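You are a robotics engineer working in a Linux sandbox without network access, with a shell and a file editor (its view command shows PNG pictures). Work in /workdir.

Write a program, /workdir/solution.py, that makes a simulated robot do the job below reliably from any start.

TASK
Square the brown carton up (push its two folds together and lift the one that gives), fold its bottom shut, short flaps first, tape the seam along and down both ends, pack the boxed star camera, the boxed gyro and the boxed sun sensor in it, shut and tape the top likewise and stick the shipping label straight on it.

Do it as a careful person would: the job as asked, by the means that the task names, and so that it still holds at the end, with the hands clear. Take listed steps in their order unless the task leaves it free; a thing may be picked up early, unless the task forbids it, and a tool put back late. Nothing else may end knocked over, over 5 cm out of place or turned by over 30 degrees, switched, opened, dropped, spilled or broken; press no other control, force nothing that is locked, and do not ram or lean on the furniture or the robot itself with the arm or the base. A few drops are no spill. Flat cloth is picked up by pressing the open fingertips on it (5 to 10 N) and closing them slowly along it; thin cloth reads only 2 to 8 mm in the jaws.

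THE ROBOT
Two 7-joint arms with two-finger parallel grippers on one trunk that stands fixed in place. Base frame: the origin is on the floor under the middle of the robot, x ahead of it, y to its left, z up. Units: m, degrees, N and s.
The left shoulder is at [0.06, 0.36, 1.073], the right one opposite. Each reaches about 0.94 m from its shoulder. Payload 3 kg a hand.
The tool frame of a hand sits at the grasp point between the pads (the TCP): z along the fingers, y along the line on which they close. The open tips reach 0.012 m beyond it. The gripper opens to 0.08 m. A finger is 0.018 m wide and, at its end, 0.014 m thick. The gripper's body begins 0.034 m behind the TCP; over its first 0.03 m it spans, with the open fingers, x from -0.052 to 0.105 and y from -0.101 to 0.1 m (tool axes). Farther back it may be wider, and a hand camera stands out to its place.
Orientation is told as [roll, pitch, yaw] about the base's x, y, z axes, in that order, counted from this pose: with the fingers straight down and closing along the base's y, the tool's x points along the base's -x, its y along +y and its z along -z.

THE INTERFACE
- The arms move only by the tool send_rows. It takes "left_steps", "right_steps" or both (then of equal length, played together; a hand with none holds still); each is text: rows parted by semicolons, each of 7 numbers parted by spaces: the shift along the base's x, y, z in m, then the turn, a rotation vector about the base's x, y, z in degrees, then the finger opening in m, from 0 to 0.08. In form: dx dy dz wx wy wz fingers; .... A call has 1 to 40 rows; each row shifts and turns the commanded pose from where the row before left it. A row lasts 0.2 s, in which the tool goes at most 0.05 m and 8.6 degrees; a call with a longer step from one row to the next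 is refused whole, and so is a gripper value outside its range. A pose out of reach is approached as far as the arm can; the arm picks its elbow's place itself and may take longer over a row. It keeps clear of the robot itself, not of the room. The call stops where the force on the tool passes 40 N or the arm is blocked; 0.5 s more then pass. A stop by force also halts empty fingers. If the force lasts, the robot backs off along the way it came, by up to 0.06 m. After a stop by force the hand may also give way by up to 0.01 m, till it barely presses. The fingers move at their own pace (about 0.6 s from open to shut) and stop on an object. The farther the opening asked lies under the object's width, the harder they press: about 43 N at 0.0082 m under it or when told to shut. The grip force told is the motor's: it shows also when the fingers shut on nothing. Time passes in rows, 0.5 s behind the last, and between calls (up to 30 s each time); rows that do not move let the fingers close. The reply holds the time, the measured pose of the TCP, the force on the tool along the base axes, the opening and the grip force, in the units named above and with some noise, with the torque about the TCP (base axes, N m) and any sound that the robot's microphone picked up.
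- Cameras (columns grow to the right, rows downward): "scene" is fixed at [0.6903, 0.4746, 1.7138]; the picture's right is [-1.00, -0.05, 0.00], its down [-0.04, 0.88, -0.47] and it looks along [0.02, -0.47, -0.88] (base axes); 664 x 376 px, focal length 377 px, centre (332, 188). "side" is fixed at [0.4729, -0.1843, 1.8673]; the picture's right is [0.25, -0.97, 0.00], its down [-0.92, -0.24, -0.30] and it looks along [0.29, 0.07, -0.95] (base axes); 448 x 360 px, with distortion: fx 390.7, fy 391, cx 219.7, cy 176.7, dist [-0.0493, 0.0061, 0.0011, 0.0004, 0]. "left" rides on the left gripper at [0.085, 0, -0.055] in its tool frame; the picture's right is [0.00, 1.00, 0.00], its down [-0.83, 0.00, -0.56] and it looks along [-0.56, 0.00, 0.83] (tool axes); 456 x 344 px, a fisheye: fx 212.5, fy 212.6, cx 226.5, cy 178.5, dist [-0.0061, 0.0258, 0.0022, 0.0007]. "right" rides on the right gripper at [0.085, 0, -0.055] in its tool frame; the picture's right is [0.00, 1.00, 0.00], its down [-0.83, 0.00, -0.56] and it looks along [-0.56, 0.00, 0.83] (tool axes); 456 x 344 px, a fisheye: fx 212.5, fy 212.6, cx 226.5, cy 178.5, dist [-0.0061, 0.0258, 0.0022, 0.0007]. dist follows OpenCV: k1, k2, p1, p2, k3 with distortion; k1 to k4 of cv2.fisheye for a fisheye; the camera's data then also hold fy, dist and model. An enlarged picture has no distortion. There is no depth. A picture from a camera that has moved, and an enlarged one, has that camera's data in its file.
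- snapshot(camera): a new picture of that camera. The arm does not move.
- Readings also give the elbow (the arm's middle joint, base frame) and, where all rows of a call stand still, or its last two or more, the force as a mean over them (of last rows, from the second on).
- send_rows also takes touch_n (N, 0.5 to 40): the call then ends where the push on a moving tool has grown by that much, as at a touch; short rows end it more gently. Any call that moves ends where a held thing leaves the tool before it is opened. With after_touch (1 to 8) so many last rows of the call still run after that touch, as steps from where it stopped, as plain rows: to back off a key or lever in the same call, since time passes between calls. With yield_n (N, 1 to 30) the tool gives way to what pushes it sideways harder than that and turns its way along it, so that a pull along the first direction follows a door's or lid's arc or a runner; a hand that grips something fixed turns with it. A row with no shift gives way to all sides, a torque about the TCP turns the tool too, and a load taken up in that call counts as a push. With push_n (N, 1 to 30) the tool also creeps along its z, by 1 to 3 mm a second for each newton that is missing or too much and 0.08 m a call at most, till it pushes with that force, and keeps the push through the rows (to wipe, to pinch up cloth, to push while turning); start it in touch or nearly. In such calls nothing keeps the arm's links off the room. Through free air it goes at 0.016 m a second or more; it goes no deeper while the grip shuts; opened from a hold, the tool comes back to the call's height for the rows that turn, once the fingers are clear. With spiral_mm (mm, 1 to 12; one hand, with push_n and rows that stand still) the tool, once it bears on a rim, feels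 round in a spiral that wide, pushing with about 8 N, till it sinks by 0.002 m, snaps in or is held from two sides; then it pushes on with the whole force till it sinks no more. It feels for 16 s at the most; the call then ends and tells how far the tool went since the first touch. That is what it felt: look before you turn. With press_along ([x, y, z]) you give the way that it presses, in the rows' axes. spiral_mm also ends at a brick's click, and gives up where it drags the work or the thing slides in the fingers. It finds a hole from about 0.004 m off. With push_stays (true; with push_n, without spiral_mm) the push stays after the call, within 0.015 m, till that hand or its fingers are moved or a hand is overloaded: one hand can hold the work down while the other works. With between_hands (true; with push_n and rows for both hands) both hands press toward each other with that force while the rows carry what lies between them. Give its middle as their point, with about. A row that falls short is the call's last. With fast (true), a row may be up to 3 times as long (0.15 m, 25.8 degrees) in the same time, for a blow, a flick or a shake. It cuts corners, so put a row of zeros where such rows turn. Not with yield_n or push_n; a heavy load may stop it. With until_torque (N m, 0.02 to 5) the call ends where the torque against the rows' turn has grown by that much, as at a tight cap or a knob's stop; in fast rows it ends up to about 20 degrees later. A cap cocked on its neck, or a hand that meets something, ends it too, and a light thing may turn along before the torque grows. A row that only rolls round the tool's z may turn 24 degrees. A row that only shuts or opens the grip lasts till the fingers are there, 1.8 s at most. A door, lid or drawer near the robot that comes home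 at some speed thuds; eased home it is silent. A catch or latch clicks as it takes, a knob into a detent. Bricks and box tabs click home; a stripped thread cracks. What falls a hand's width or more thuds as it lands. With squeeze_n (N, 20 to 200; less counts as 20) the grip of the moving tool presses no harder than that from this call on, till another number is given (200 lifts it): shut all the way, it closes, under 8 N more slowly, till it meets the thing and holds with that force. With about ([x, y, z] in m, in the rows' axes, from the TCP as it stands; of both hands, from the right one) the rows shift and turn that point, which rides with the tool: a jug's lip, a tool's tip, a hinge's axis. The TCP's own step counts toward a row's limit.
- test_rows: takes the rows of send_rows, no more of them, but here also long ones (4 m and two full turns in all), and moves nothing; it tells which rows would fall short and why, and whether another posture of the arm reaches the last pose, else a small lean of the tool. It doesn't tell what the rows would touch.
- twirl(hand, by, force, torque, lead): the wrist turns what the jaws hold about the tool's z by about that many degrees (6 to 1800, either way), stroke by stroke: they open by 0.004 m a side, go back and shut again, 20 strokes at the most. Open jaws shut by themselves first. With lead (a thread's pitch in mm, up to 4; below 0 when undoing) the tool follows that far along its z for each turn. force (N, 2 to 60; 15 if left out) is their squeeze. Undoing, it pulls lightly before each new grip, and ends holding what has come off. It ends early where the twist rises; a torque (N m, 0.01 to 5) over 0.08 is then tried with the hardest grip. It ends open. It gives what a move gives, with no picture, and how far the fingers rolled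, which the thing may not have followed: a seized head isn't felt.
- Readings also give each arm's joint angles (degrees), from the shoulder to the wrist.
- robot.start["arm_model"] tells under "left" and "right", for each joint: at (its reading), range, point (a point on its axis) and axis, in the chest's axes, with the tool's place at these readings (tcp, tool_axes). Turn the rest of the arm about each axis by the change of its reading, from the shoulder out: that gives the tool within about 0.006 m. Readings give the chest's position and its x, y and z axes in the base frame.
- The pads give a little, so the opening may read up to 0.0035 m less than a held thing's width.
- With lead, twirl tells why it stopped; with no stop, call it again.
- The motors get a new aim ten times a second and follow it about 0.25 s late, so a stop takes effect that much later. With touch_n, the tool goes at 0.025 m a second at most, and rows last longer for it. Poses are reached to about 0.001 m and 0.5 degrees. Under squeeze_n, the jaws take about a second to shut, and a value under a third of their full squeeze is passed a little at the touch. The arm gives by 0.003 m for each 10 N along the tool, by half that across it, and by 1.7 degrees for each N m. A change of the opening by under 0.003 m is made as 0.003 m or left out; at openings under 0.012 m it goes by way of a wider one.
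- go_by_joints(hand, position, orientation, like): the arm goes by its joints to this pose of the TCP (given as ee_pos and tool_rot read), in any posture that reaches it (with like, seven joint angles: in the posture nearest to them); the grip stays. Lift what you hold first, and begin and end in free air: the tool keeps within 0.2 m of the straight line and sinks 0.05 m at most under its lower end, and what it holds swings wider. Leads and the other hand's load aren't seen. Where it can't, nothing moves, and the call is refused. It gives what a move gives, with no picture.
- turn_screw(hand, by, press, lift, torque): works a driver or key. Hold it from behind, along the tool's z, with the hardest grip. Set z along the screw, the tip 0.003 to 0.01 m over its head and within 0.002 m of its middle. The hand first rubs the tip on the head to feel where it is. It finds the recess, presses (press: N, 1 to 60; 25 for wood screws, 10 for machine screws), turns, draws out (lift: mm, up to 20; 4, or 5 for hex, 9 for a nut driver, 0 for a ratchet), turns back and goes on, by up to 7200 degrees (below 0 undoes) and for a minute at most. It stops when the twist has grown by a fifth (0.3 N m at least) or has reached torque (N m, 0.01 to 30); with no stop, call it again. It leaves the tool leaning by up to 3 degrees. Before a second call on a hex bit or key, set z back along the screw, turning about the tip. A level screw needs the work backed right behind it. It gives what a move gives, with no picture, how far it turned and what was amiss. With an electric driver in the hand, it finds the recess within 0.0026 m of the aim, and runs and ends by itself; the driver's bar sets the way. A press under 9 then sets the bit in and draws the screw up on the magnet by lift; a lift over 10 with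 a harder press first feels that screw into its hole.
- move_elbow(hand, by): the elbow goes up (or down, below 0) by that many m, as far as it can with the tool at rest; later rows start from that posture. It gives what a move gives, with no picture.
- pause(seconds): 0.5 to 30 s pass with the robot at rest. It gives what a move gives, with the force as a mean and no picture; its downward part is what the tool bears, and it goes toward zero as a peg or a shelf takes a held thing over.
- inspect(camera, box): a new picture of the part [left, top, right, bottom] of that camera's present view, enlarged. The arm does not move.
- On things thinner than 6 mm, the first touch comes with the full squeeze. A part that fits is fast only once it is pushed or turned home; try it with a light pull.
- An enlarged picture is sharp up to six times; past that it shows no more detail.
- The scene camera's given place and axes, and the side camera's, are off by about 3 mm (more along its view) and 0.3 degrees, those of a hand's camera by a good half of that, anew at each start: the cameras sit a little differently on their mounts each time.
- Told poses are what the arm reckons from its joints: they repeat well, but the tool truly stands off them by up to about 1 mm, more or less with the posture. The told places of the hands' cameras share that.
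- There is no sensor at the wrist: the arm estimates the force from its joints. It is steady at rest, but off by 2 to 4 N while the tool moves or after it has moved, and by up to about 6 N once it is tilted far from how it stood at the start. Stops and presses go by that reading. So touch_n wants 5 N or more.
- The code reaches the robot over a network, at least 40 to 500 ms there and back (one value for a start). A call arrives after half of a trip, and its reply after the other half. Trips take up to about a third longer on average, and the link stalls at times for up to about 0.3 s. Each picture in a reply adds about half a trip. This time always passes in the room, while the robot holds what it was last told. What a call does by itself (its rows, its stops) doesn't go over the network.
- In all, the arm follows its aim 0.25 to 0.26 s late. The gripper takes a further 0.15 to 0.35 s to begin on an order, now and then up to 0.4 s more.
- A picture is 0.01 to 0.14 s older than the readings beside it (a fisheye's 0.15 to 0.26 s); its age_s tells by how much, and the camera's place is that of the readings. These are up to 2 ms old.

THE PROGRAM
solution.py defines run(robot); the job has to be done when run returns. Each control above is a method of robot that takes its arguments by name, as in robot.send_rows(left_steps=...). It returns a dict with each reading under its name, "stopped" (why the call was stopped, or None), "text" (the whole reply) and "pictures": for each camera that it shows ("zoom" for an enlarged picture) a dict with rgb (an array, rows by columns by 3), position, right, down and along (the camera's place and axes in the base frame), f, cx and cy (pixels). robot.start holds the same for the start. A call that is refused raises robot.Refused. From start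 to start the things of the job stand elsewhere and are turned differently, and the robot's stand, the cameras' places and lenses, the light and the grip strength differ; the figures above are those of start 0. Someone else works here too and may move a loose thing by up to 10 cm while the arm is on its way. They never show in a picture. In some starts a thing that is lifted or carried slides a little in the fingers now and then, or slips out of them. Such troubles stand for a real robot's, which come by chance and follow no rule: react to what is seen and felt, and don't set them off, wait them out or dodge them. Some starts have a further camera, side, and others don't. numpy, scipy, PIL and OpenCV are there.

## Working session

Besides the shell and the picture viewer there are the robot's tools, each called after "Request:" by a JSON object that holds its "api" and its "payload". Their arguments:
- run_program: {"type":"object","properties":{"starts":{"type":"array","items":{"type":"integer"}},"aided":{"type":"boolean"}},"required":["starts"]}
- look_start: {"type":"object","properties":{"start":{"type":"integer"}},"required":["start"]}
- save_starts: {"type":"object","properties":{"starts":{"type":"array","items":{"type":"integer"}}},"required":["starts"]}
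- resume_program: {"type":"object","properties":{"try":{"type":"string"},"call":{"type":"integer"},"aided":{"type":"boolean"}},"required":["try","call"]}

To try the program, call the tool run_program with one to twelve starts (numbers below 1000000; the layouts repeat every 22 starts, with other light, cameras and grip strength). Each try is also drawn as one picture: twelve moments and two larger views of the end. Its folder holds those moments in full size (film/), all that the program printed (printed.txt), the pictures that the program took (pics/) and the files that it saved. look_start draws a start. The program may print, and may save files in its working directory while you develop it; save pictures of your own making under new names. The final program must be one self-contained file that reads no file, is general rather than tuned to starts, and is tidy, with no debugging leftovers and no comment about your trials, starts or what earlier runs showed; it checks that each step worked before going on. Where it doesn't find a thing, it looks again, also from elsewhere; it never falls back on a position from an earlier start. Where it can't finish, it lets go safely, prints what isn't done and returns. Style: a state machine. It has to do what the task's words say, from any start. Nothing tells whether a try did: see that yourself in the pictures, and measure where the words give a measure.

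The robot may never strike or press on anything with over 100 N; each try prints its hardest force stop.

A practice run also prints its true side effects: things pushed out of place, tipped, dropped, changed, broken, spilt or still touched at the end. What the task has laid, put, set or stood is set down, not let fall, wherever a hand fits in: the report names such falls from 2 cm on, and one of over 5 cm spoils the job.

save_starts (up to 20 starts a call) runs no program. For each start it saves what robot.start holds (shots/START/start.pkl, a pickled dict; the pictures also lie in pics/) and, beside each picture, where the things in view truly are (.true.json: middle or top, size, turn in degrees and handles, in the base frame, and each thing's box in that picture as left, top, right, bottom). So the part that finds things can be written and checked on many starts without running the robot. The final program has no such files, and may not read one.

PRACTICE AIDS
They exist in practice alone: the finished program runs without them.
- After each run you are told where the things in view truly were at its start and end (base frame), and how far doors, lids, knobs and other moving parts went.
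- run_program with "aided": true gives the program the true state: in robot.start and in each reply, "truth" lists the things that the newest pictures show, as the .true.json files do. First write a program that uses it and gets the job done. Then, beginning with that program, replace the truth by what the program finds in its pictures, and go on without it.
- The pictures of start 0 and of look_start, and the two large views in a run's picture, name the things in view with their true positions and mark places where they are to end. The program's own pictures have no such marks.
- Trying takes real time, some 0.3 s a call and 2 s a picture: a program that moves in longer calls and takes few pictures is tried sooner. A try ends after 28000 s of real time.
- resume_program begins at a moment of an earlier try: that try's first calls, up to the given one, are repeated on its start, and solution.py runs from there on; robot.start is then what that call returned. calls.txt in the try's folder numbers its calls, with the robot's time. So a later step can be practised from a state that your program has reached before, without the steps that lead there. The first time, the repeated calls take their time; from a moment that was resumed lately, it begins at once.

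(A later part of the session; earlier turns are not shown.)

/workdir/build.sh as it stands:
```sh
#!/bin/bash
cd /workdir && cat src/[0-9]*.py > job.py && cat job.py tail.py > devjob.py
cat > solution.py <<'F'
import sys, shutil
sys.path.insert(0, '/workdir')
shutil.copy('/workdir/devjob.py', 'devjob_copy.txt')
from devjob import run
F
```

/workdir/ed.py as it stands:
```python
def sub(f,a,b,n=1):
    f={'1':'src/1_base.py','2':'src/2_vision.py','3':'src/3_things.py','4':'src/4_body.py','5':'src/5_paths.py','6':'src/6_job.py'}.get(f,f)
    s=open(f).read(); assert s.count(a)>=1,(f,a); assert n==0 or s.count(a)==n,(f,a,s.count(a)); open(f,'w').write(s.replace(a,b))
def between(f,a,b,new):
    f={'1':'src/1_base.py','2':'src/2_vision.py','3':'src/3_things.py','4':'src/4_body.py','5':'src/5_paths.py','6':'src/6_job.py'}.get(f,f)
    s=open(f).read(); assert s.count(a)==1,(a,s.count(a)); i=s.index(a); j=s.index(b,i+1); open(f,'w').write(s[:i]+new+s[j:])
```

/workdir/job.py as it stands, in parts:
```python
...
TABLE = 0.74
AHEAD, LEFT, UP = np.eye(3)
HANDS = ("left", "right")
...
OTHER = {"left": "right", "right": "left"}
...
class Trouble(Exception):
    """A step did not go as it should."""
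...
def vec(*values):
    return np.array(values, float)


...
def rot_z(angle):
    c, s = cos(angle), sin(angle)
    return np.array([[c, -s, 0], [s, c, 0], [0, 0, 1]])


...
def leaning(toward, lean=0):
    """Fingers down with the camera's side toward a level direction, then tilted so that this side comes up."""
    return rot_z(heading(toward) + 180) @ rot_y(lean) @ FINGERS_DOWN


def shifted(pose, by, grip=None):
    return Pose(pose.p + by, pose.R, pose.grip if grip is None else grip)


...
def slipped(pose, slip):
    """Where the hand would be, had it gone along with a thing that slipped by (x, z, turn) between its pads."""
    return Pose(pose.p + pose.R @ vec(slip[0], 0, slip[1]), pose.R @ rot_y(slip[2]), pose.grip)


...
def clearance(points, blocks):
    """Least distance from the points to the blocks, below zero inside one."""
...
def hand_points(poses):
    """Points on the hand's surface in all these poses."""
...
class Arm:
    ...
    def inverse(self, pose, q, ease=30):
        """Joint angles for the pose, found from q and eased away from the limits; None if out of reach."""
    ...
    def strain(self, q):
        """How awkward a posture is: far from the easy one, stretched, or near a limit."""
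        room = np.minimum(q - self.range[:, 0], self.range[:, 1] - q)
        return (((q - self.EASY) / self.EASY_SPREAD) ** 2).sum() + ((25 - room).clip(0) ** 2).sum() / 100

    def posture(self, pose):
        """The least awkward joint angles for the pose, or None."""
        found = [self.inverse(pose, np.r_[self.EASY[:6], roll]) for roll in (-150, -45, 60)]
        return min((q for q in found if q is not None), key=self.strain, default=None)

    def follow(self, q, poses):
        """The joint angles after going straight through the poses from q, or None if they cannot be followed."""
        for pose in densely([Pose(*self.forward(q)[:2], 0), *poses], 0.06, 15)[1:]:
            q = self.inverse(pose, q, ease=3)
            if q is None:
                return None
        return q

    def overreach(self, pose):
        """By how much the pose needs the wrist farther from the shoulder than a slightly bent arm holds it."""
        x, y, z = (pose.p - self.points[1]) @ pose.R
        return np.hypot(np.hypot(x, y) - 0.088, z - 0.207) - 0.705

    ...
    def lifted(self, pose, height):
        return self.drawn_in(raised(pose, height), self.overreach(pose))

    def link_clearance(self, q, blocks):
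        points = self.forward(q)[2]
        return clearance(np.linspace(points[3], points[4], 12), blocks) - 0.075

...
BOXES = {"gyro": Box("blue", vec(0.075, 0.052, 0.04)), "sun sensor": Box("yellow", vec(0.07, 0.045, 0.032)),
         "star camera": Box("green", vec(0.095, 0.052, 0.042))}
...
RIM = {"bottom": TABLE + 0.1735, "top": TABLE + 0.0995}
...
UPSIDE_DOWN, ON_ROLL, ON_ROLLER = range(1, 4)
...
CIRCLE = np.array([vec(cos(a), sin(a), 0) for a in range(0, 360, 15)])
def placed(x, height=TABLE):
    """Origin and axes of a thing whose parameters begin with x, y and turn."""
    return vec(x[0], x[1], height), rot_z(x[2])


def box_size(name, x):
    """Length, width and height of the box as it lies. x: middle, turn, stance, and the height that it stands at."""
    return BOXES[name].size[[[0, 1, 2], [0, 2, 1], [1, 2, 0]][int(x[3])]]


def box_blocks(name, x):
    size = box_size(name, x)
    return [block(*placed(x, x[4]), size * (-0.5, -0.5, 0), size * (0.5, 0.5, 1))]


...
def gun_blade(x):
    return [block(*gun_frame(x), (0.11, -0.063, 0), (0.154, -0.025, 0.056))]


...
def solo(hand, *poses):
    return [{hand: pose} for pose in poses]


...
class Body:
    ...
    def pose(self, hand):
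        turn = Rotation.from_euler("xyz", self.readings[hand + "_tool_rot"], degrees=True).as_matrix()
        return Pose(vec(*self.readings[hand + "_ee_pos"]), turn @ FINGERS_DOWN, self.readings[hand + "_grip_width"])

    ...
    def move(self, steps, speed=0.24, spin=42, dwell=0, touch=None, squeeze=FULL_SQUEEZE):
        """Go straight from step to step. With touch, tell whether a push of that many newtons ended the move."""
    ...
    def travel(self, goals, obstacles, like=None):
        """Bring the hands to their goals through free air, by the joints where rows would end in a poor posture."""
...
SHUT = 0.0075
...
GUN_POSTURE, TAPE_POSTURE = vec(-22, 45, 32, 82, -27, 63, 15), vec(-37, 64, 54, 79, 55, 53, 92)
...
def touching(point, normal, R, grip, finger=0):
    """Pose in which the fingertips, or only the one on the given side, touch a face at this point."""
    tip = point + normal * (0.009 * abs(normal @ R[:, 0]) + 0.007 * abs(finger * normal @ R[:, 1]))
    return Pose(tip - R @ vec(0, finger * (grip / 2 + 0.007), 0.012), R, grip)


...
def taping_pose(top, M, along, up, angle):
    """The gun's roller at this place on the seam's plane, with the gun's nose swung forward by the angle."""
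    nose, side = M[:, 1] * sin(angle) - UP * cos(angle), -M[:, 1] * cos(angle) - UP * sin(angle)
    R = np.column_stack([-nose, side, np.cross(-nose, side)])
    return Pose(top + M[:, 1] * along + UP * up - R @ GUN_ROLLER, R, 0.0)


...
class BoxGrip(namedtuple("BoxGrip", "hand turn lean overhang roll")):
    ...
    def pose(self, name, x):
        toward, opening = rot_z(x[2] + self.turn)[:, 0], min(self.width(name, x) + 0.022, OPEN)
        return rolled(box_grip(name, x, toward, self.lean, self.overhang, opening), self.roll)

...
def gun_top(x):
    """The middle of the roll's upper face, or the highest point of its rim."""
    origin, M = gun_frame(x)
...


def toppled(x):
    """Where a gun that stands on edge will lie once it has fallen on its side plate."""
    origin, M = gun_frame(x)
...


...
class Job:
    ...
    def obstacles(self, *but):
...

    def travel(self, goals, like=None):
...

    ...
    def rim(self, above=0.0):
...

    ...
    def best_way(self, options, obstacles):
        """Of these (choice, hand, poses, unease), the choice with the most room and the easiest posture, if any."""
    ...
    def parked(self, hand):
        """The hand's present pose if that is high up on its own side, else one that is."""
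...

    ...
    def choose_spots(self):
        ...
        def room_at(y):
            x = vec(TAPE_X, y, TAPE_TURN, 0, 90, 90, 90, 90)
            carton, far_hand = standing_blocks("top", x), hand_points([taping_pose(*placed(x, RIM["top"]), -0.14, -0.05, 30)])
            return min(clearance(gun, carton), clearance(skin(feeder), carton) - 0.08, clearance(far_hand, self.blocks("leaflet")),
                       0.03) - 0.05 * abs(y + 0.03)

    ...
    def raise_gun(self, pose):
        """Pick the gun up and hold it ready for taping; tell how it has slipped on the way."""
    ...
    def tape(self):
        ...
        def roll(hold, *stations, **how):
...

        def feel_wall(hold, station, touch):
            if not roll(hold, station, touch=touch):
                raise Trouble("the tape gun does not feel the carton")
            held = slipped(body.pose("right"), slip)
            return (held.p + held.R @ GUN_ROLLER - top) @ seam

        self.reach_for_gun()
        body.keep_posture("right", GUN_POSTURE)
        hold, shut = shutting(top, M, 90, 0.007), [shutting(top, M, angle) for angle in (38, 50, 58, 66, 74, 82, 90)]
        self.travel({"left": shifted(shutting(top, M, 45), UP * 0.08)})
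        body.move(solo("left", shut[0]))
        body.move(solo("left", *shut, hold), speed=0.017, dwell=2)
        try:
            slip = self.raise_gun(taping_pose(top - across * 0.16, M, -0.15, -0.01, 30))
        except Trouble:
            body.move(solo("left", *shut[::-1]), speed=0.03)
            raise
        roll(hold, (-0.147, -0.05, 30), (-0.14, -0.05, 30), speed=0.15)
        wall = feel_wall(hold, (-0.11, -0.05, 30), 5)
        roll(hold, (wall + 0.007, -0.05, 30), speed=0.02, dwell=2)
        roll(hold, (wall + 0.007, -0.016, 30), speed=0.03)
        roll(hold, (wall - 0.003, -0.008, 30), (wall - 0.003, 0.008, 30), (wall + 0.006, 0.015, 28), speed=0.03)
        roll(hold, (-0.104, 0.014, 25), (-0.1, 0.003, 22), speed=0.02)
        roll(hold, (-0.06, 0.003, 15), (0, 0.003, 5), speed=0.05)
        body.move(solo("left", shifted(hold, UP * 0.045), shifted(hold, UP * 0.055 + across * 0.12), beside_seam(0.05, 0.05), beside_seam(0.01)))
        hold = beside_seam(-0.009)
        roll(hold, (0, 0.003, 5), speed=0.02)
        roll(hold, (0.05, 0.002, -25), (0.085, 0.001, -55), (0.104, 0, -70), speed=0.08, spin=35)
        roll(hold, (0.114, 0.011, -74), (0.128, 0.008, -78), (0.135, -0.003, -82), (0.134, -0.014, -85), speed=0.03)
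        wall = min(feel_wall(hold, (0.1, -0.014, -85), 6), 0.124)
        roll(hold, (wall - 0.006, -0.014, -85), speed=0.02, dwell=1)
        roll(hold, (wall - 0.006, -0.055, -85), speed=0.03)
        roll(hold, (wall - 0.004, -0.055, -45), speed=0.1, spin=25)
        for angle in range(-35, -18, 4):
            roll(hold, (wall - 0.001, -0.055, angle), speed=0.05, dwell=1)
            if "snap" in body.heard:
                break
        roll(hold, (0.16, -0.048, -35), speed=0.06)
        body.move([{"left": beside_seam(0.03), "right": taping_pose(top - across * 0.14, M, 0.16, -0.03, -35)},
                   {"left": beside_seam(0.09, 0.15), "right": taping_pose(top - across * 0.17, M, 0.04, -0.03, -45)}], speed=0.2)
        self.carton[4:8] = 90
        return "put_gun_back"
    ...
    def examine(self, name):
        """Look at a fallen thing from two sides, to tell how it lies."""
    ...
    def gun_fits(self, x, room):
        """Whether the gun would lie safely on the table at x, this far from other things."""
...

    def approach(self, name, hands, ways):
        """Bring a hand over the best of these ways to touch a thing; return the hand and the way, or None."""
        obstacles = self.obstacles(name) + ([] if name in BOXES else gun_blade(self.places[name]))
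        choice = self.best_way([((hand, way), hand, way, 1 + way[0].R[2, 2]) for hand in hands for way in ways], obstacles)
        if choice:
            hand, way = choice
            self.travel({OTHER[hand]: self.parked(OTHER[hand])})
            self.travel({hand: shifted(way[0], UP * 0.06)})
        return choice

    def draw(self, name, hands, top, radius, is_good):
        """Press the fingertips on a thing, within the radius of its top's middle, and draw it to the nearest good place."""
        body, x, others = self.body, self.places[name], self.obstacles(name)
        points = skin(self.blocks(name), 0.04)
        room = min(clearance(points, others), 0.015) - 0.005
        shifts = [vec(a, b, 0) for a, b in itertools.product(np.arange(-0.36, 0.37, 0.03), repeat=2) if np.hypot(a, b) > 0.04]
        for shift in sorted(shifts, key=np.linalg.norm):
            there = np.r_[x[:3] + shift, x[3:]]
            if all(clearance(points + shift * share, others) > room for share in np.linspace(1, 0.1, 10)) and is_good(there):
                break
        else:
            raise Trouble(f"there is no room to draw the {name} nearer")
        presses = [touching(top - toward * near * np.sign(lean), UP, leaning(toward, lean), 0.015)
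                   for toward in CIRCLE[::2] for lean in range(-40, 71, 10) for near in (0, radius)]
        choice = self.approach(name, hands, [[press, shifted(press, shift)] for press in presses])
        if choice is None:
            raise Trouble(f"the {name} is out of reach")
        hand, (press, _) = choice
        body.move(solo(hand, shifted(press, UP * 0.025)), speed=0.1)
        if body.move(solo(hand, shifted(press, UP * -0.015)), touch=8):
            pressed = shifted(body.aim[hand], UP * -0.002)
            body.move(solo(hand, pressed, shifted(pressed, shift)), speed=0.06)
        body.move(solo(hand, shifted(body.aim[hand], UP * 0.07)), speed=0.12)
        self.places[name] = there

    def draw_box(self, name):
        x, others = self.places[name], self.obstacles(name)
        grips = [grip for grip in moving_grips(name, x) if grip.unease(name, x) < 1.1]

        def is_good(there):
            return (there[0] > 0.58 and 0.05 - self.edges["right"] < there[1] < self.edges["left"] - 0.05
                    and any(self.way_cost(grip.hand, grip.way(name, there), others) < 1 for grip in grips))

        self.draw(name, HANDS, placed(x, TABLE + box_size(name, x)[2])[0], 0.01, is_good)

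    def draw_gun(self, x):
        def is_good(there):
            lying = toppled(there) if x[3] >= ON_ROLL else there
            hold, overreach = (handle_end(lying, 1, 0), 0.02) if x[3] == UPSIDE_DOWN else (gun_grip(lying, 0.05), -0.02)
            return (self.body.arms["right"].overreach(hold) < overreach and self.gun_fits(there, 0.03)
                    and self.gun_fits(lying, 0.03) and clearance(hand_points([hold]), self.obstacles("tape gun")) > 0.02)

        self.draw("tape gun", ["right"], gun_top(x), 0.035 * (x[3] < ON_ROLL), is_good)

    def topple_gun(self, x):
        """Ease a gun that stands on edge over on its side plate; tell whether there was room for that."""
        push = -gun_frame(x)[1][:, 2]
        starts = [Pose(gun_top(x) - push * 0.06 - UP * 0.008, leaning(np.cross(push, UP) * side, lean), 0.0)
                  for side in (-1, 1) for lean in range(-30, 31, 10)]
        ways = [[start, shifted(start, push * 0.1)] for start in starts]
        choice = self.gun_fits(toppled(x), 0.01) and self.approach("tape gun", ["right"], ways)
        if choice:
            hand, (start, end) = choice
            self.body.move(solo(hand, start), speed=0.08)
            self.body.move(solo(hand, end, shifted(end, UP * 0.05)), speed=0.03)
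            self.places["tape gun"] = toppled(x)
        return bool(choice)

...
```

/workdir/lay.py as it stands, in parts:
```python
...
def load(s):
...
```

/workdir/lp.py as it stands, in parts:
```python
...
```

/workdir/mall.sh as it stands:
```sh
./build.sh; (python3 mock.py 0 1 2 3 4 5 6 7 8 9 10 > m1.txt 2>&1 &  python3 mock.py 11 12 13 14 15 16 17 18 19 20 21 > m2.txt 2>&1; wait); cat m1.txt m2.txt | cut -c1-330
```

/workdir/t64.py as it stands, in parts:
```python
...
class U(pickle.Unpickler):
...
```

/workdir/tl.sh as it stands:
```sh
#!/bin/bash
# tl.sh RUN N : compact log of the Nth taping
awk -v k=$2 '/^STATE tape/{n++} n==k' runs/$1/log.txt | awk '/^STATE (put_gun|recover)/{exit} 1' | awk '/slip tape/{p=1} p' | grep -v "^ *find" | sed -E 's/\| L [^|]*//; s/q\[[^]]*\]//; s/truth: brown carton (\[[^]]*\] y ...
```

```bash
cd /workdir; ./tl.sh 057_start17 1; awk '/^STATE recover/{p=1} p' runs/057_start17/log.txt | grep -v "truth: [bl]" | cut -c1-170 | head -40;  python3 - <<'E'
from t64 import *
n,J=U(open('runs/056_start6/state_197.pkl','rb')).load()
x=vec(0.9425,0.084,76,0,TABLE); name='sun sensor'; J.places[name]=x; top=placed(x,TABLE+0.032)[0]
arm=J.body.arms['left']; obs=J.obstacles(name)
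for lean in range(30,91,10):
  for tn in (-30,-15,0):
    t=rot_z(tn)[:,0]; p=touching(top-t*0.01,UP,leaning(t,lean),0.015); P=hand_points([p]); q=arm.posture(p)
    print(lean,tn,round(arm.overreach(p),3),round(clearance(P,obs),3),round(P[:,2].min()-TABLE,3),None if q is None else (q.round(),round(arm.strain(q),1),round(arm.link_clearance(q,obs),3)))
E
```

```text
 slip tape gun [0. 0. 0.] truth: red tape gun [0.838, -0.267, 1.008] y158.0 t90 
97 F[-1 0 -5] g0.0221 c [0.616, -0.094, 0.866] y-21.0 r [ 0.0005 -0.1397 -0.0514] 
98 F[ 2 -1 -5] g0.0221 rip / c [0.616, -0.094, 0.866] y-21.0 r [ 0.0007 -0.1239 -0.0523] 
99 F[ 3 -2 -5] g0.0228 c [0.616, -0.093, 0.866] y-21.0 r [-0.0015 -0.1182 -0.0509] 
100 F[ 2 -1 -7] g0.0228 c [0.616, -0.093, 0.866] y-21.0 r [-0.0014 -0.118 -0.0165] 
101 F[ 0 0 -7] g0.0221 c [0.616, -0.093, 0.866] y-21.0 r [-0.0001 -0.1146 0.0174] 
102 F[ 0 -1 3] g0.0221 snap, rip c [0.616, -0.093, 0.866] y-21.0 r [ 0.0008 -0.0933 0.0096] 
103 F[ 0 -1 4] g0.0224 rip, rip, rip c [0.616, -0.093, 0.866] y-21.0 r [0.0002 0.0073 0.0078] 
104 tape:1848 send c [0.616, -0.093, 0.866] y-21.0 r [0.0005 0.0075 0.0076] 
105 F[-2 -2 4] g0.0224 c [0.616, -0.093, 0.866] y-21.0 r [0.0006 0.0075 0.0076] 
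106 F[0 0 0] g0.0228 rip, rip, rip c [0.616, -0.093, 0.866] y-21.0 r [-0.0011 0.1059 0.0005] 
107 F[ 0 1 -5] g0.0221 c [0.616, -0.093, 0.866] y-21.0 r [-0.0013 0.1372 -0.0163] 
108 F[ 1 0 -7] g0.0221 rip / c [0.619, -0.094, 0.867] y-21.0 r [-0.0016 0.1234 -0.0177] 
109 F[-4 2 -6] g0.0221 c [0.62, -0.094, 0.866] y-21.0 r [ 0.0013 0.1205 -0.0143] 
110 F[-3 1 -5] g0.0221 rip c [0.621, -0.094, 0.866] y-21.0 r [ 0.0016 0.1199 -0.0553] 
111 F[-1 0 -8] g0.0231 c [0.622, -0.094, 0.866] y-20.0 r [ 0.0001 0.1191 -0.0539] 
112 F[-2 -1 -6] g0.0231 c [0.622, -0.094, 0.866] y-20.0 r [ 0.0006 0.122 -0.0535] 
113 F[-1 0 -5] g0.0231 c [0.622, -0.094, 0.866] y-20.0 r [ 0. 0.1217 -0.0543] 
114 F[-2 0 -4] g0.0231 c [0.622, -0.094, 0.866] y-20.0 r [ 0.001 0.1229 -0.0543] 
115 F[-7 2 0] g0.0231 c [0.622, -0.094, 0.866] y-20.0 r [ 0.0017 0.1266 -0.0532] 
116 F[-8 4 4] g0.0234 c [0.622, -0.094, 0.866] y-20.0 r [ 0.0027 0.1274 -0.0515] 
117 F[ 0 -1 -6] g0.0234 c [0.622, -0.094, 0.866] y-20.0 r [-0.0005 0.16 -0.0481] 
118 F[-2 1 -6] g0.0234 snap c [0.621, -0.093, 0.866] y-20.0 r [-0.1696 0.0398 -0.0291] 

STATE recover call 148 t=312 wall=309
 [149 314s] free_hands:2045 send | L [0.5725 0.0114 0.9337] F[-1 0 0] g0.064 q[ 10 18 20 126 -58 11 61]
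 [150 316s] free_hands:2045 send | L [0.5633 0.0158 0.9706] F[ 0 0 -1] g0.064 q[ 6 12 26 130 -47 13 52] | R [ 0.8618 -0.1004 1.0344] F[ 0 1 -6] g0.0221 q[-16 57 41 71 78 
 [151 318s] free_hands:2045 send | L [0.563 0.0161 1.0704] F[ 0 1 -1] g0.064 q[ 0 0 34 129 -18 22 28] | R [ 0.8618 -0.1005 1.0696] F[-2 0 -6] g0.0221 q[-17 54 41 72 77 47
 [152 320s] travel:1398 send | L [0.5495 0.4202 1.1 ] F[-1 -1 1] g0.0799 q[-14 -11 6 126 2 64 -8]
 [153 327s] travel:1398 send | R [ 0.8321 -0.4725 0.8146] F[ 0 1 -3] g0.0221 q[-13 63 9 57 -9 60 -5]
 TEXT heard: snap
 [154 327s] gun_slip:1523 snap right
    slip tape gun [0. 0. 0.] truth: red tape gun [0.872, -0.456, 0.812] y0.0 t1
 [155 329s] set_down:1489 send | R [ 0.8333 -0.4718 0.8087] F[ 0 1 -2] g0.0221 q[-13 64 9 57 -9 59 -5]
 [156 332s] set_down:1490 send | R [ 0.8345 -0.4718 0.7709] F[ 1 0 -1] g0.0221 q[-13 68 8 55 -9 56 -5]
 TEXT stopped in row 1 (right hand): the force on the tool changed by as much as was asked; the commanded pose now lies on the row's line, as far along as the tool got
 [157 334s] set_down:1493 send | R [ 0.834 -0.472 0.7709] F[1 0 1] g0.0502 q[-13 68 9 54 -9 57 -6]
 [158 335s] put_on_table:1502 send | R [ 0.8342 -0.4724 0.8605] F[2 0 1] g0.0502 q[-14 59 9 58 -8 63 -6]
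 [159 338s] look_from:1402 send | L [0.5621 0.1968 1.1399] F[-1 0 1] g0.0799 q[ 3 -9 12 120 10 64 -57] | R [ 0.5616 -0.2308 1.1397] F[1 0 0] g0.0799 q[-17 -12 28 121 14 6
 [160 338s] look_from:1405 snap left
 [161 338s] look_from:1405 snap right
 [162 342s] look_from:1402 send | L [0.6707 0.2697 1.0996] F[ 0 -1 1] g0.0799 q[ 0 11 9 100 -2 69 10] | R [ 0.6704 -0.2206 1.0997] F[0 1 2] g0.0799 q[-13 14 29 98 -7 70 1
 [163 342s] look_from:1405 snap left
 [164 342s] look_from:1405 snap right
    find tape gun: [ 0.8729 -0.449   1.5     0.    ] fits [(0.88, 0.79), (0.44, 0.48), (0.47, 0.51)] truth: 
    find gyro: [ 0.5788 -0.4502 47.8125  0.      0.74  ] fits [(0.9, 0.82)] truth: gyro [0.58, -0.45, 0.76] y45.0 t0
    find sun sensor: [ 0.7405  0.3585 87.1875  0.      0.74  ] fits [(0.83, 0.85)] truth: sun sensor [0.741, 0.356, 0.756] y-90.0 t0
    find star camera: [  0.6398  -0.5635 135.       0.       0.74  ] fits [(0.94, 0.85)] truth: star camera [0.639, -0.566, 0.761] y137.0 t0
STATE set_right call 164 t=342 wall=378
STATE tape call 164 t=342 wall=378
30 -30 0.042 0.05 0.031 None
30 -15 0.04 0.049 0.031 None
30 0 0.044 0.054 0.031 None
40 -30 0.027 0.035 0.031 None
40 -15 0.025 0.013 0.031 None
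40 0 0.029 0.017 0.031 None
50 -30 0.021 0.034 0.031 None
50 -15 0.02 -0.013 0.031 None
50 0 0.021 -0.008 0.031 None
60 -30 0.021 0.034 0.023 None
60 -15 0.024 -0.013 0.023 None
60 0 0.02 -0.016 0.023 None
70 -30 0.024 0.034 0.011 None
70 -15 0.036 -0.014 0.011 None
70 0 0.021 -0.013 0.011 None
80 -30 0.022 0.034 -0.0 None
80 -15 0.028 -0.012 -0.0 None
80 0 0.02 -0.019 -0.0 None
90 -30 0.019 0.038 -0.011 None
90 -15 0.02 0.002 -0.011 None
90 0 0.02 0.005 -0.011 None
```

```bash
cd /workdir; sed -n 190,294p src/1_base.py
```

```text
def looking(eye, target, grip=OPEN):
    """Pose that puts the hand's camera at eye, aimed at target, with the fingers on the far side."""
    along = unit(target - eye)
    right = unit(np.cross(UP, along))
    R = np.column_stack([right, np.cross(along, right), along]) @ CAMERA_AXES.T
    return Pose(eye - R @ CAMERA_AT, R, grip)


class Arm:
    """Kinematics of one arm, from the model that the robot tells."""

    EASY = vec(0, 15, 0, 110, 0, 65, -20)
    EASY_SPREAD = vec(60, 60, 60, 80, 80, 70, 200)

    def __init__(self, start, hand):
        model = start["arm_model"][hand]
        chest, axes = np.array(start["chest position"]), np.array(start["chest axes"]).T
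        self.at, self.range = np.array(model["at"]), np.array(model["range"])
        self.points = chest + np.array(model["point"]) @ axes.T
        self.axes = np.array([unit(axes @ a) for a in model["axis"]])
        self.skew = np.array([np.cross(np.eye(3), a) for a in self.axes])
        self.tcp = chest + axes @ model["tcp"]
        self.tool = nearest_rotation(axes @ np.array(model["tool_axes"]).T)

    def forward(self, q):
        """Tool position and axes, and each joint's point and axis."""
        t = np.radians(q - self.at)[:, None, None]
        turns = np.eye(3) + np.sin(t) * self.skew + (1 - np.cos(t)) * (self.skew @ self.skew)
        R, shift, points, axes = np.eye(3), np.zeros(3), np.empty((7, 3)), np.empty((7, 3))
        for i in range(7):
            points[i], axes[i] = R @ self.points[i] + shift, R @ self.axes[i]
            R = R @ turns[i]
            shift = points[i] - R @ self.points[i]
        return R @ self.tcp + shift, R @ self.tool, points, axes

    def inverse(self, pose, q, ease=30):
        """Joint angles for the pose, found from q and eased away from the limits; None if out of reach."""
        q = np.array(q, float)
        middle, half = self.range.mean(1), np.ptp(self.range, axis=1) / 2
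        for step in range(ease + 25):
            p, R, points, axes = self.forward(q)
            error = np.r_[pose.p - p, 0.3 * cv2.Rodrigues(pose.R @ R.T)[0].ravel()]
            if step >= ease and np.linalg.norm(error) < 5e-4:
                return q
            J = np.vstack([np.cross(axes, p - points).T, 0.3 * axes.T])
            used = (q - middle) / half
            weighted = np.clip(1 - used ** 12, 0.02, 1)[:, None] * J.T
            inverse = weighted @ np.linalg.inv(J @ weighted + 2e-4 * np.eye(6))
            dq = inverse @ error
            if step < ease:
                pull = -0.3 * used ** 7 - 4 * (q - self.EASY) / self.EASY_SPREAD ** 2
                dq += pull - inverse @ (J @ pull)
            dq *= min(1, 0.4 / (np.abs(dq).max() + 1e-9))
            q = np.clip(q + np.degrees(dq), self.range[:, 0], self.range[:, 1])
        return None

    def strain(self, q):
        """How awkward a posture is: far from the easy one, stretched, or near a limit."""
        room = np.minimum(q - self.range[:, 0], self.range[:, 1] - q)
        return (((q - self.EASY) / self.EASY_SPREAD) ** 2).sum() + ((25 - room).clip(0) ** 2).sum() / 100

    def posture(self, pose):
        """The least awkward joint angles for the pose, or None."""
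        found = [self.inverse(pose, np.r_[self.EASY[:6], roll]) for roll in (-150, -45, 60)]
        return min((q for q in found if q is not None), key=self.strain, default=None)

    def follow(self, q, poses):
        """The joint angles after going straight through the poses from q, or None if they cannot be followed."""
        for pose in densely([Pose(*self.forward(q)[:2], 0), *poses], 0.06, 15)[1:]:
            q = self.inverse(pose, q, ease=3)
            if q is None:
                return None
        return q

    def overreach(self, pose):
        """By how much the pose needs the wrist farther from the shoulder than a slightly bent arm holds it."""
        x, y, z = (pose.p - self.points[1]) @ pose.R
        return np.hypot(np.hypot(x, y) - 0.088, z - 0.207) - 0.705

    def drawn_in(self, pose, allowed=0.0):
        """The pose, shifted level toward the shoulder as far as it takes to bring it within reach."""
        inward = unit((self.points[1] - pose.p) * (1, 1, 0))
        for _ in range(30):
            if self.overreach(pose) <= max(allowed, 0):
                break
            pose = shifted(pose, inward * 0.008)
        return pose

    def lifted(self, pose, height):
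        return self.drawn_in(raised(pose, height), self.overreach(pose))

    def link_clearance(self, q, blocks):
        points = self.forward(q)[2]
        return clearance(np.linspace(points[3], points[4], 12), blocks) - 0.075

    def link_blocks(self, q):
        """Rough blocks round the forearm and the wrist."""
        points = self.forward(q)[2]
        blocks = []
        for a, b in ((points[3], points[4]), (points[4], points[6])):
            R = axes_from(unit(b - a), vec(0.1, 1, 0.01))
            blocks.append(block(a, R, (-0.09, -0.09, -0.06), (0.09, 0.09, np.linalg.norm(b - a) + 0.06)))
        return blocks
```

```bash
cd /workdir; python3 - <<'E'
from ed import *
between('6','    def approach(self, name, hands, ways):','    def draw(self','''    def approach(self, name, ways):
        """Bring a hand over the best of these (hand, poses) to touch a thing, and return it; None if none will do."""
        obstacles = self.obstacles(name) + ([] if name in BOXES else gun_blade(self.places[name]))
        choice = self.best_way([((hand, way), hand, way, 1 + way[0].R[2, 2]) for hand, way in ways], obstacles)
        if choice:
            hand, way = choice
            self.travel({OTHER[hand]: self.parked(OTHER[hand])})
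            self.travel({hand: self.body.arms[hand].lifted(way[0], way[0].p[2] + 0.06)})
        return choice

''')
sub('6','''    def draw(self, name, hands, top, radius, is_good):
        """Press the fingertips on a thing, within the radius of its top's middle, and draw it to the nearest good place."""''','''    def draw(self, name, hands, tops, is_good):
        """Press the fingertips on a thing at one of these points, and draw it to the nearest good place."""''')
between('6','        presses = [touching(top - toward','        if choice is None:\n            raise Trouble(f"the {name} is out of reach")','''        presses = [touching(top, UP, leaning(rot_z(turn)[:, 0], lean), 0.015)
                   for top in tops for turn in range(-75, 76, 15) for lean in range(0, 61, 15)]
        choice = self.approach(name, [(hand, [press, shifted(press, shift)]) for hand in hands for press in presses])
''')
between('6','        x, others = self.places[name], self.obstacles(name)\n        grips = [grip for','        grips = [grip for','        x, others = self.examine(name), self.obstacles(name)\n')
sub('6','''        self.draw(name, HANDS, placed(x, TABLE + box_size(name, x)[2])[0], 0.01, is_good)''','''        size = box_size(name, x)
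        middle, M = placed(x, TABLE + size[2])
        self.draw(name, HANDS, [middle + M @ ((size / 2 - 0.011) * (i, j, 0)) for i in (-1, 0, 1) for j in (-1, 0, 1)], is_good)''')
sub('6','''self.draw("tape gun", ["right"], gun_top(x), 0.035 * (x[3] < ON_ROLL), is_good)''','''self.draw("tape gun", ["right"], [gun_top(x), *(gun_top(x) + CIRCLE[::3] * 0.035 if x[3] < ON_ROLL else ())], is_good)''')
sub('6','''        ways = [[start, shifted(start, push * 0.1)] for start in starts]
        choice = self.gun_fits(toppled(x), 0.01) and self.approach("tape gun", ["right"], ways)''','''        ways = [("right", [start, shifted(start, push * 0.1)]) for start in starts]
        choice = self.gun_fits(toppled(x), 0.01) and self.approach("tape gun", ways)''')
# taping
between('6','''        def feel_wall(hold, station, touch):''','''            held = slipped(body.pose("right"), slip)''','''        def feel_wall(hold, station, touch):
            roll(hold, station, touch=touch)
''')
between('6','''            slip = self.raise_gun(taping_pose''','''        except Trouble:''','''            slip = self.raise_gun(taping_pose(top - across * 0.16, M, -0.15, -0.01, 12))
''')
between('6','''        roll(hold, (-0.147, -0.05, 30)''','''        body.move(solo("left", shifted(hold, UP * 0.045)''','''        roll(hold, (-0.147, -0.05, 12), (-0.14, -0.05, 12), speed=0.15)
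        wall = min(feel_wall(hold, (-0.112, -0.05, 12), 5), -0.12)
        roll(hold, (wall + 0.006, -0.05, 12), speed=0.02, dwell=2)
        roll(hold, (wall + 0.006, -0.016, 12), speed=0.03)
        roll(hold, (wall - 0.003, -0.008, 12), (wall - 0.003, 0.008, 12), (wall + 0.006, 0.015, 12), speed=0.03)
        roll(hold, (-0.104, 0.014, 12), (-0.1, 0.003, 12), speed=0.02)
        roll(hold, (0, 0.003, 5), speed=0.05)
''')
sub('6','-0.14, -0.05, 30)])','-0.14, -0.05, 12)])')
sub('6','wall = min(feel_wall(hold, (0.1, -0.014, -85), 6), 0.124)','wall = np.clip(feel_wall(hold, (0.105, -0.014, -85), 6), 0.115, 0.124)')
sub('6','range(-35, -18, 4)','range(-35, -22, 4)')
E
./build.sh; python3 - <<'E'
from t64 import *
n,J=U(open('runs/056_start17/state_82.pkl','rb')).load()
top,M=J.rim(SHUT); arm=J.body.arms['right']; ac=M[:,0]
for form in RIM:
  top[2]=RIM[form]+SHUT
  for th in (30,12):
    p=taping_pose(top-ac*0.16,M,-0.15,-0.01,th); q=arm.inverse(p,TAPE_POSTURE,ease=0); print(form,th,p.p,q.round(),arm.posture(p).round())
    for st in ((-0.14,-0.05,th),(-0.1,0.003,th),(0,0.003,5),(0.05,0.002,-25),(0.104,0,-70),(0.12,-0.055,-85)):
        q=arm.follow(q,[taping_pose(top,M,*st)]); print('   ',st,q.round(),round(arm.overreach(taping_pose(top,M,*st)),3))
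E
bash mall.sh | grep -v "joints?" | grep -o "^[0-9]* last [a-z_]* y [-0-9. ]* t\|{.*\|.*short.*\|.*: .* out.*" | tr '\n' ' '
```

```text
bottom 30 [ 0.8404 -0.2681  1.0497] [-43.  59.  57.  82.  58.  51.  90.] [-18.  45.  16.  80.  89.  71.  85.]
    (-0.14, -0.05, 30) [-14.  65.  40.  61.  72.  49.  89.] -0.025
    (-0.1, 0.003, 30) [-16.  52.  38.  75.  82.  49.  85.] -0.063
    (0, 0.003, 5) [-19.  23.  40. 111. 109.  51.  44.] -0.202
    (0.05, 0.002, -25) [ -6.   3.  34. 132. 128.  56.   8.] -0.302
    (0.104, 0, -70) [ 13.   1.  31. 149. 153.  62. -57.] -0.372
    (0.12, -0.055, -85) [ 11.  20.  34. 148. 154.  72. -89.] -0.363
bottom 12 [ 0.795  -0.2504  1.0796] [-52.  53.  65.  95.  62.  47.  69.] [-15.  33.  12.  94.  95.  73.  64.]
    (-0.14, -0.05, 12) [-22.  56.  48.  77.  76.  44.  64.] -0.07
    (-0.1, 0.003, 12) [-22.  44.  45.  87.  87.  46.  62.] -0.104
    (0, 0.003, 5) [-20.  23.  41. 111. 109.  51.  44.] -0.202
    (0.05, 0.002, -25) [ -6.   3.  34. 132. 128.  56.   8.] -0.302
    (0.104, 0, -70) [ 13.   1.  32. 149. 153.  62. -57.] -0.372
    (0.12, -0.055, -85) [ 11.  20.  35. 148. 154.  72. -89.] -0.363
top 30 [ 0.8404 -0.2681  0.9757] [-41.  66.  55.  80.  57.  52.  85.] [-18.  52.  17.  78.  88.  71.  80.]
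    (-0.14, -0.05, 30) [-12.  73.  39.  56.  71.  51.  85.] -0.016
    (-0.1, 0.003, 30) [-15.  59.  38.  73.  82.  50.  79.] -0.058
    (0, 0.003, 5) [-19.  32.  41. 110. 109.  51.  35.] -0.201
    (0.05, 0.002, -25) [ -9.  14.  36. 132. 129.  59.  -3.] -0.301
    (0.104, 0, -70) [  7.  16.  35. 147. 150.  69. -68.] -0.36
    (0.12, -0.055, -85) [   6.   38.   35.  143.  147.   75. -100.] -0.337
top 12 [ 0.795  -0.2504  1.0056] [-50.  60.  62.  94.  60.  46.  63.] [-16.  40.  14.  93.  94.  73.  58.]
    (-0.14, -0.05, 12) [-20.  64.  47.  75.  76.  45.  59.] -0.063
    (-0.1, 0.003, 12) [-21.  51.  44.  87.  87.  46.  56.] -0.102
    (0, 0.003, 5) [-20.  32.  41. 110. 109.  51.  35.] -0.201
    (0.05, 0.002, -25) [ -9.  14.  36. 132. 129.  59.  -3.] -0.301
    (0.104, 0, -70) [  7.  16.  35. 147. 150.  68. -69.] -0.36
    (0.12, -0.055, -85) [   6.   38.   35.  143.  147.   75. -100.] -0.337
0 last finish y 0.02 -0.03 0.02 t {'take_label': 2} 1 last finish y 0.02 0.0 0.02 t {'take_label': 2} 2 last finish y 0.02 -0.03 0.02 t {'take_label': 2} 3 last finish y 0.02 0.0 0.02 t {'take_label': 2} 4 last finish y 0.02 -0.03 0.02 t {'take_label': 2} 5 last finish y 0.02 -0.03 0.02 t {'take_label': 2} 6 last finish y 0.02 -0.02 0.02 t {'take_label': 2} 7 last finish y 0.02 -0.03 0.02 t {'take_label': 2} 8 last finish y 0.02 -0.03 0.02 t {'take_label': 2} 9 last finish y 0.02 0.01 0.02 t {'make_room': 8, 'take_label': 2} 10 last finish y 0.02 0.01 0.02 t {'square_up': 8, 'take_label': 2} 11 last finish y 0.02 -0.02 0.02 t {'take_label': 2} 12 last finish y 0.02 -0.03 0.02 t {'take_label': 2} 13 last finish y 0.02 -0.03 0.02 t {'take_label': 2} 14 last finish y -0.05 -0.03 -0.05 t {'take_label': 2} 15 last finish y 0.02 -0.03 0.02 t {'take_label': 2} 16 last finish y 0.02 -0.01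 0.02 t {'take_label': 2} 17 last finish y 0.02 -0.03 0.02 t {'take_label': 2} 18 last finish y 0.02 -0.03 0.02 t {'take_label': 2} 19 last finish y 0.02 -0.03 0.02 t {'make_room': 8, 'take_label': 2} 20 last finish y 0.02 0.01 0.02 t {'take_label': 2} 21 last finish y 0.02 -0.02 0.02 t {'take_label': 2} 
```

```bash
cd /workdir && cat cfg.py && cat build.sh && cat tail.py && wc -l src/*.py && ls
```

```text
RESUME=['056_start17/state_82.pkl','056_start6/state_197.pkl','056_start4/state_253.pkl']
WATCH=('square_up','tip_over','fold_','spread','drag','tape','label','pack','push_gyro','set_down','take','_gun','tumble','draw')
def hook(job): return job.state in('tip_over','take_label') or job.to_do[0]=='star camera' or (job.state=='tape' and job.visits['tape',job.form,len(job.to_do)]>1)
#!/bin/bash
cd /workdir && cat src/[0-9]*.py > job.py && cat job.py tail.py > devjob.py
cat > solution.py <<'F'
import sys, shutil
sys.path.insert(0, '/workdir')
shutil.copy('/workdir/devjob.py', 'devjob_copy.txt')
from devjob import run
F


# ================================================================ development tail (not in the final program)
import sys, os, pickle, time, traceback
np.set_printoptions(precision=4, suppress=True, linewidth=220, legacy='1.25')
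exec(open('/workdir/cfg.py').read())
SHOW = []
class Tap:
    def __init__(s, robot): s._r = robot; s.start = robot.start; s.Refused = robot.Refused; s.n = 0; s.t = robot.start.get('t', 0); s.truth = {}; s.note(robot.start)
    def note(s, r):
        if r.get('truth'): s.truth = {t['name']: t for t in r['truth']}
    def __getattr__(s, name):
        fn = getattr(s._r, name)
        def call(**k):
            fr = sys._getframe(1)
            while fr.f_back and not isinstance(fr.f_locals.get('self'), Job): fr = fr.f_back
            try: r = fn(**k)
            except Exception as e:
                print(f'  REFUSED {name}: {str(e)[:300]}'); raise
            s.n += 1; s.t = r.get('t', s.t); s.note(r)
            line = f'  [{s.n} {s.t:.0f}s] {fr.f_code.co_name}:{fr.f_lineno} {name[:4]}'
            if 'left_ee_pos' in r:
                for h in HANDS:
                    if h + '_steps' in k or k.get('hand') == h:
                        line += f" | {h[0].upper()} {np.array(r[h+'_ee_pos'])} F{np.round(r[h+'_force']).astype(int)} g{r[h+'_grip_width']} q{np.round(r[h+'_joint angles']).astype(int)}"
                ex = [l for l in r['text'].split('\n') if l and not l.startswith(('t:', 'left_', 'right_', 'chest', 'left joints allow', 'right joints allow', 'stops so far'))]
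                if ex: line += '\n      TEXT ' + ' / '.join(ex)[:400]
                if any(w in fr.f_code.co_name for w in WATCH): line += '\n      ' + s.brief()
                if fr.f_code.co_name == 'tape' and 'top' in fr.f_locals:
                    P = Pose(vec(*r['right_ee_pos']), Rotation.from_euler('xyz', r['right_tool_rot'], degrees=True).as_matrix() @ FINGERS_DOWN, 0)
                    line += ' roller ' + str(((P.p + P.R @ GUN_ROLLER - fr.f_locals['top']) @ fr.f_locals['M']).round(4))
            else: line += ' ' + str(k.get('camera'))
            print(' '.join(line.split(' ')).replace('   ', ' ').replace('  ', ' '), flush=True)
            return r
        return call
    def brief(s, keys=None):
        out = []
        for n, t in s.truth.items():
            if keys and not any(k in n for k in keys): continue
            if 'now' in t:
                if 'back wall' in n or 'right wall' in n: continue
                w = n.split()[2:]; out.append(f"{w[0][0]}{w[1][0]}={t['now']}" if n.startswith('brown') else f"{n}={t['now']}")
            elif keys or n == 'brown carton' or any(k in n for k in SHOW): out.append(f"{n.replace('boxed ', '')} {t.get('centre', t.get('top'))} y{t.get('yaw')} t{t.get('tilt')}")
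        return 'truth: ' + ' '.join(out)
_find, _fit = find, fit
def fit(*a, **k):
    f = _fit(*a, **k); FITS.append(f); return f
FITS = []
def find(name, *a, **k):
    del FITS[:]; x = _find(name, *a, **k)
    key = {'tape gun': ('gun',), 'label feeder': ('label',), 'leaflet': ('leaflet',)}.get(name, (name,) if name in BOXES else ('brown',))
    print(f'    find {name}: {x} fits', [(round(f.match, 2), round(f.seen, 2)) + (() if x is not None else (f.x.round(3).tolist(),)) for f in FITS], TAP.brief(key)); return x
_ff = find_fallen
def find_fallen(name, *a, **k):
    del FITS[:]; x = _ff(name, *a, **k)
    best = sorted(FITS, key=lambda f: -f.match * f.seen)[:4]
    print(f'    find_fallen {name}: {x} fits', [(round(f.match, 2), round(f.seen, 2), f.x.round(3).tolist()) for f in best], TAP.brief(('gun',) if 'gun' in name else (name,))); return x
_slip = Job.gun_slip
def slip(self):
    x = None
    try: x = _slip(self)
    finally: print('    slip', self.grasp.name, x, TAP.brief((self.grasp.name,)))
    return x
Job.gun_slip = slip
_ls = Job.label_slip
def label_slip(self):
    del FITS[:]; x = _ls(self); print('    slip label', x, FITS, TAP.brief(('shipping',))); return x
Job.label_slip = label_slip
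_shares = taped_shares
def taped_shares(*a):
    s = _shares(*a); print('    shares', np.round(s, 2)); return s
def run(robot):
    global TAP
    so = sys.stdout; sys.stdout = open('log.txt', 'w'); w0 = time.time(); summary = []
    try:
        TAP = Tap(robot)
        if 'arm_model' not in robot.start or robot.start.get('t', 0) > 1:
            n, job = min((pickle.load(open('/workdir/runs/' + r, 'rb')) for r in RESUME), key=lambda nj: abs(nj[1].body.readings['t'] - robot.start['t'])); job.body.robot = TAP; TAP.n = n
            for k, v in Job(type('R', (), {'start': pickle.load(open('/workdir/shots/0/start.pkl', 'rb'))})).__dict__.items(): job.__dict__.setdefault(k, v)
        else: job = Job(TAP)
        while job.state != 'done':
            job.body.robot = None; pickle.dump((TAP.n, job), open(f'state_{TAP.n}.pkl', 'wb')); job.body.robot = TAP
            state = job.state; print(f'STATE {state} call {TAP.n} t={TAP.t:.0f} wall={time.time()-w0:.0f}', flush=True)
            SHOW[:] = ['shipping'] if 'label' in state else job.to_do[:1] if state == 'pack' else ['gyro'] if 'gyro' in state else []
            if hook(job): break
            job.step()
        if job.form == 'labelled': print('LABEL', job.carton, TAP.brief(('shipping', 'inside')))
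        so.write(f'last state {state} t={TAP.t:.0f}\n')
    except Exception:
        traceback.print_exc(file=sys.stdout); so.write(traceback.format_exc()[-500:])
    finally:
        sys.stdout.close(); sys.stdout = so
        so.write(''.join(l for l in open('log.txt') if not l.startswith((' ', 'STATE', 'Trace')))[:500])
   294 src/1_base.py
   253 src/2_vision.py
   277 src/3_things.py
   216 src/4_body.py
   291 src/5_paths.py
   906 src/6_job.py
  2237 total
__pycache__
build.sh
cfg.py
cmdlog.pkl
dev.py
devjob.py
e.py
e1.py
e2.py
ed.py
fake.py
g1.py
job.py
kin.py
lay.py
laymap.py
lg.sh
lib.py
lp.py
m1.txt
m2.txt
mall.sh
mock.py
mont.py
p1.py
p2.py
pics
pt.py
q.sh
q1.py
runs
shots
slips.pkl
solution.py
src
src_bak1
src_bak2
src_bak3
src_bak4
src_bak5
start0
summ.py
t1.py
t10.py
t11.py
t12.py
t13.py
t14.py
t15.py
t16.py
t17.py
t18.py
t19.py
t2.py
t20.py
t21.py
t22.py
t23.py
t24.py
t3.py
t30.py
t31.py
t32.py
t33.py
t34.py
t35.py
t36.py
t37.py
t4.py
t40.py
t41.py
t5.py
t50.py
t51.py
t52.py
t53.py
t54.py
t55.py
t56.py
t57.py
t58.py
t6.py
t60.py
t61.py
t62.py
t63.py
t64.py
t65.py
t66.py
t67.py
t68.py
t69.py
t7.py
t8.py
t9.py
tail.py
tl.sh
v
```

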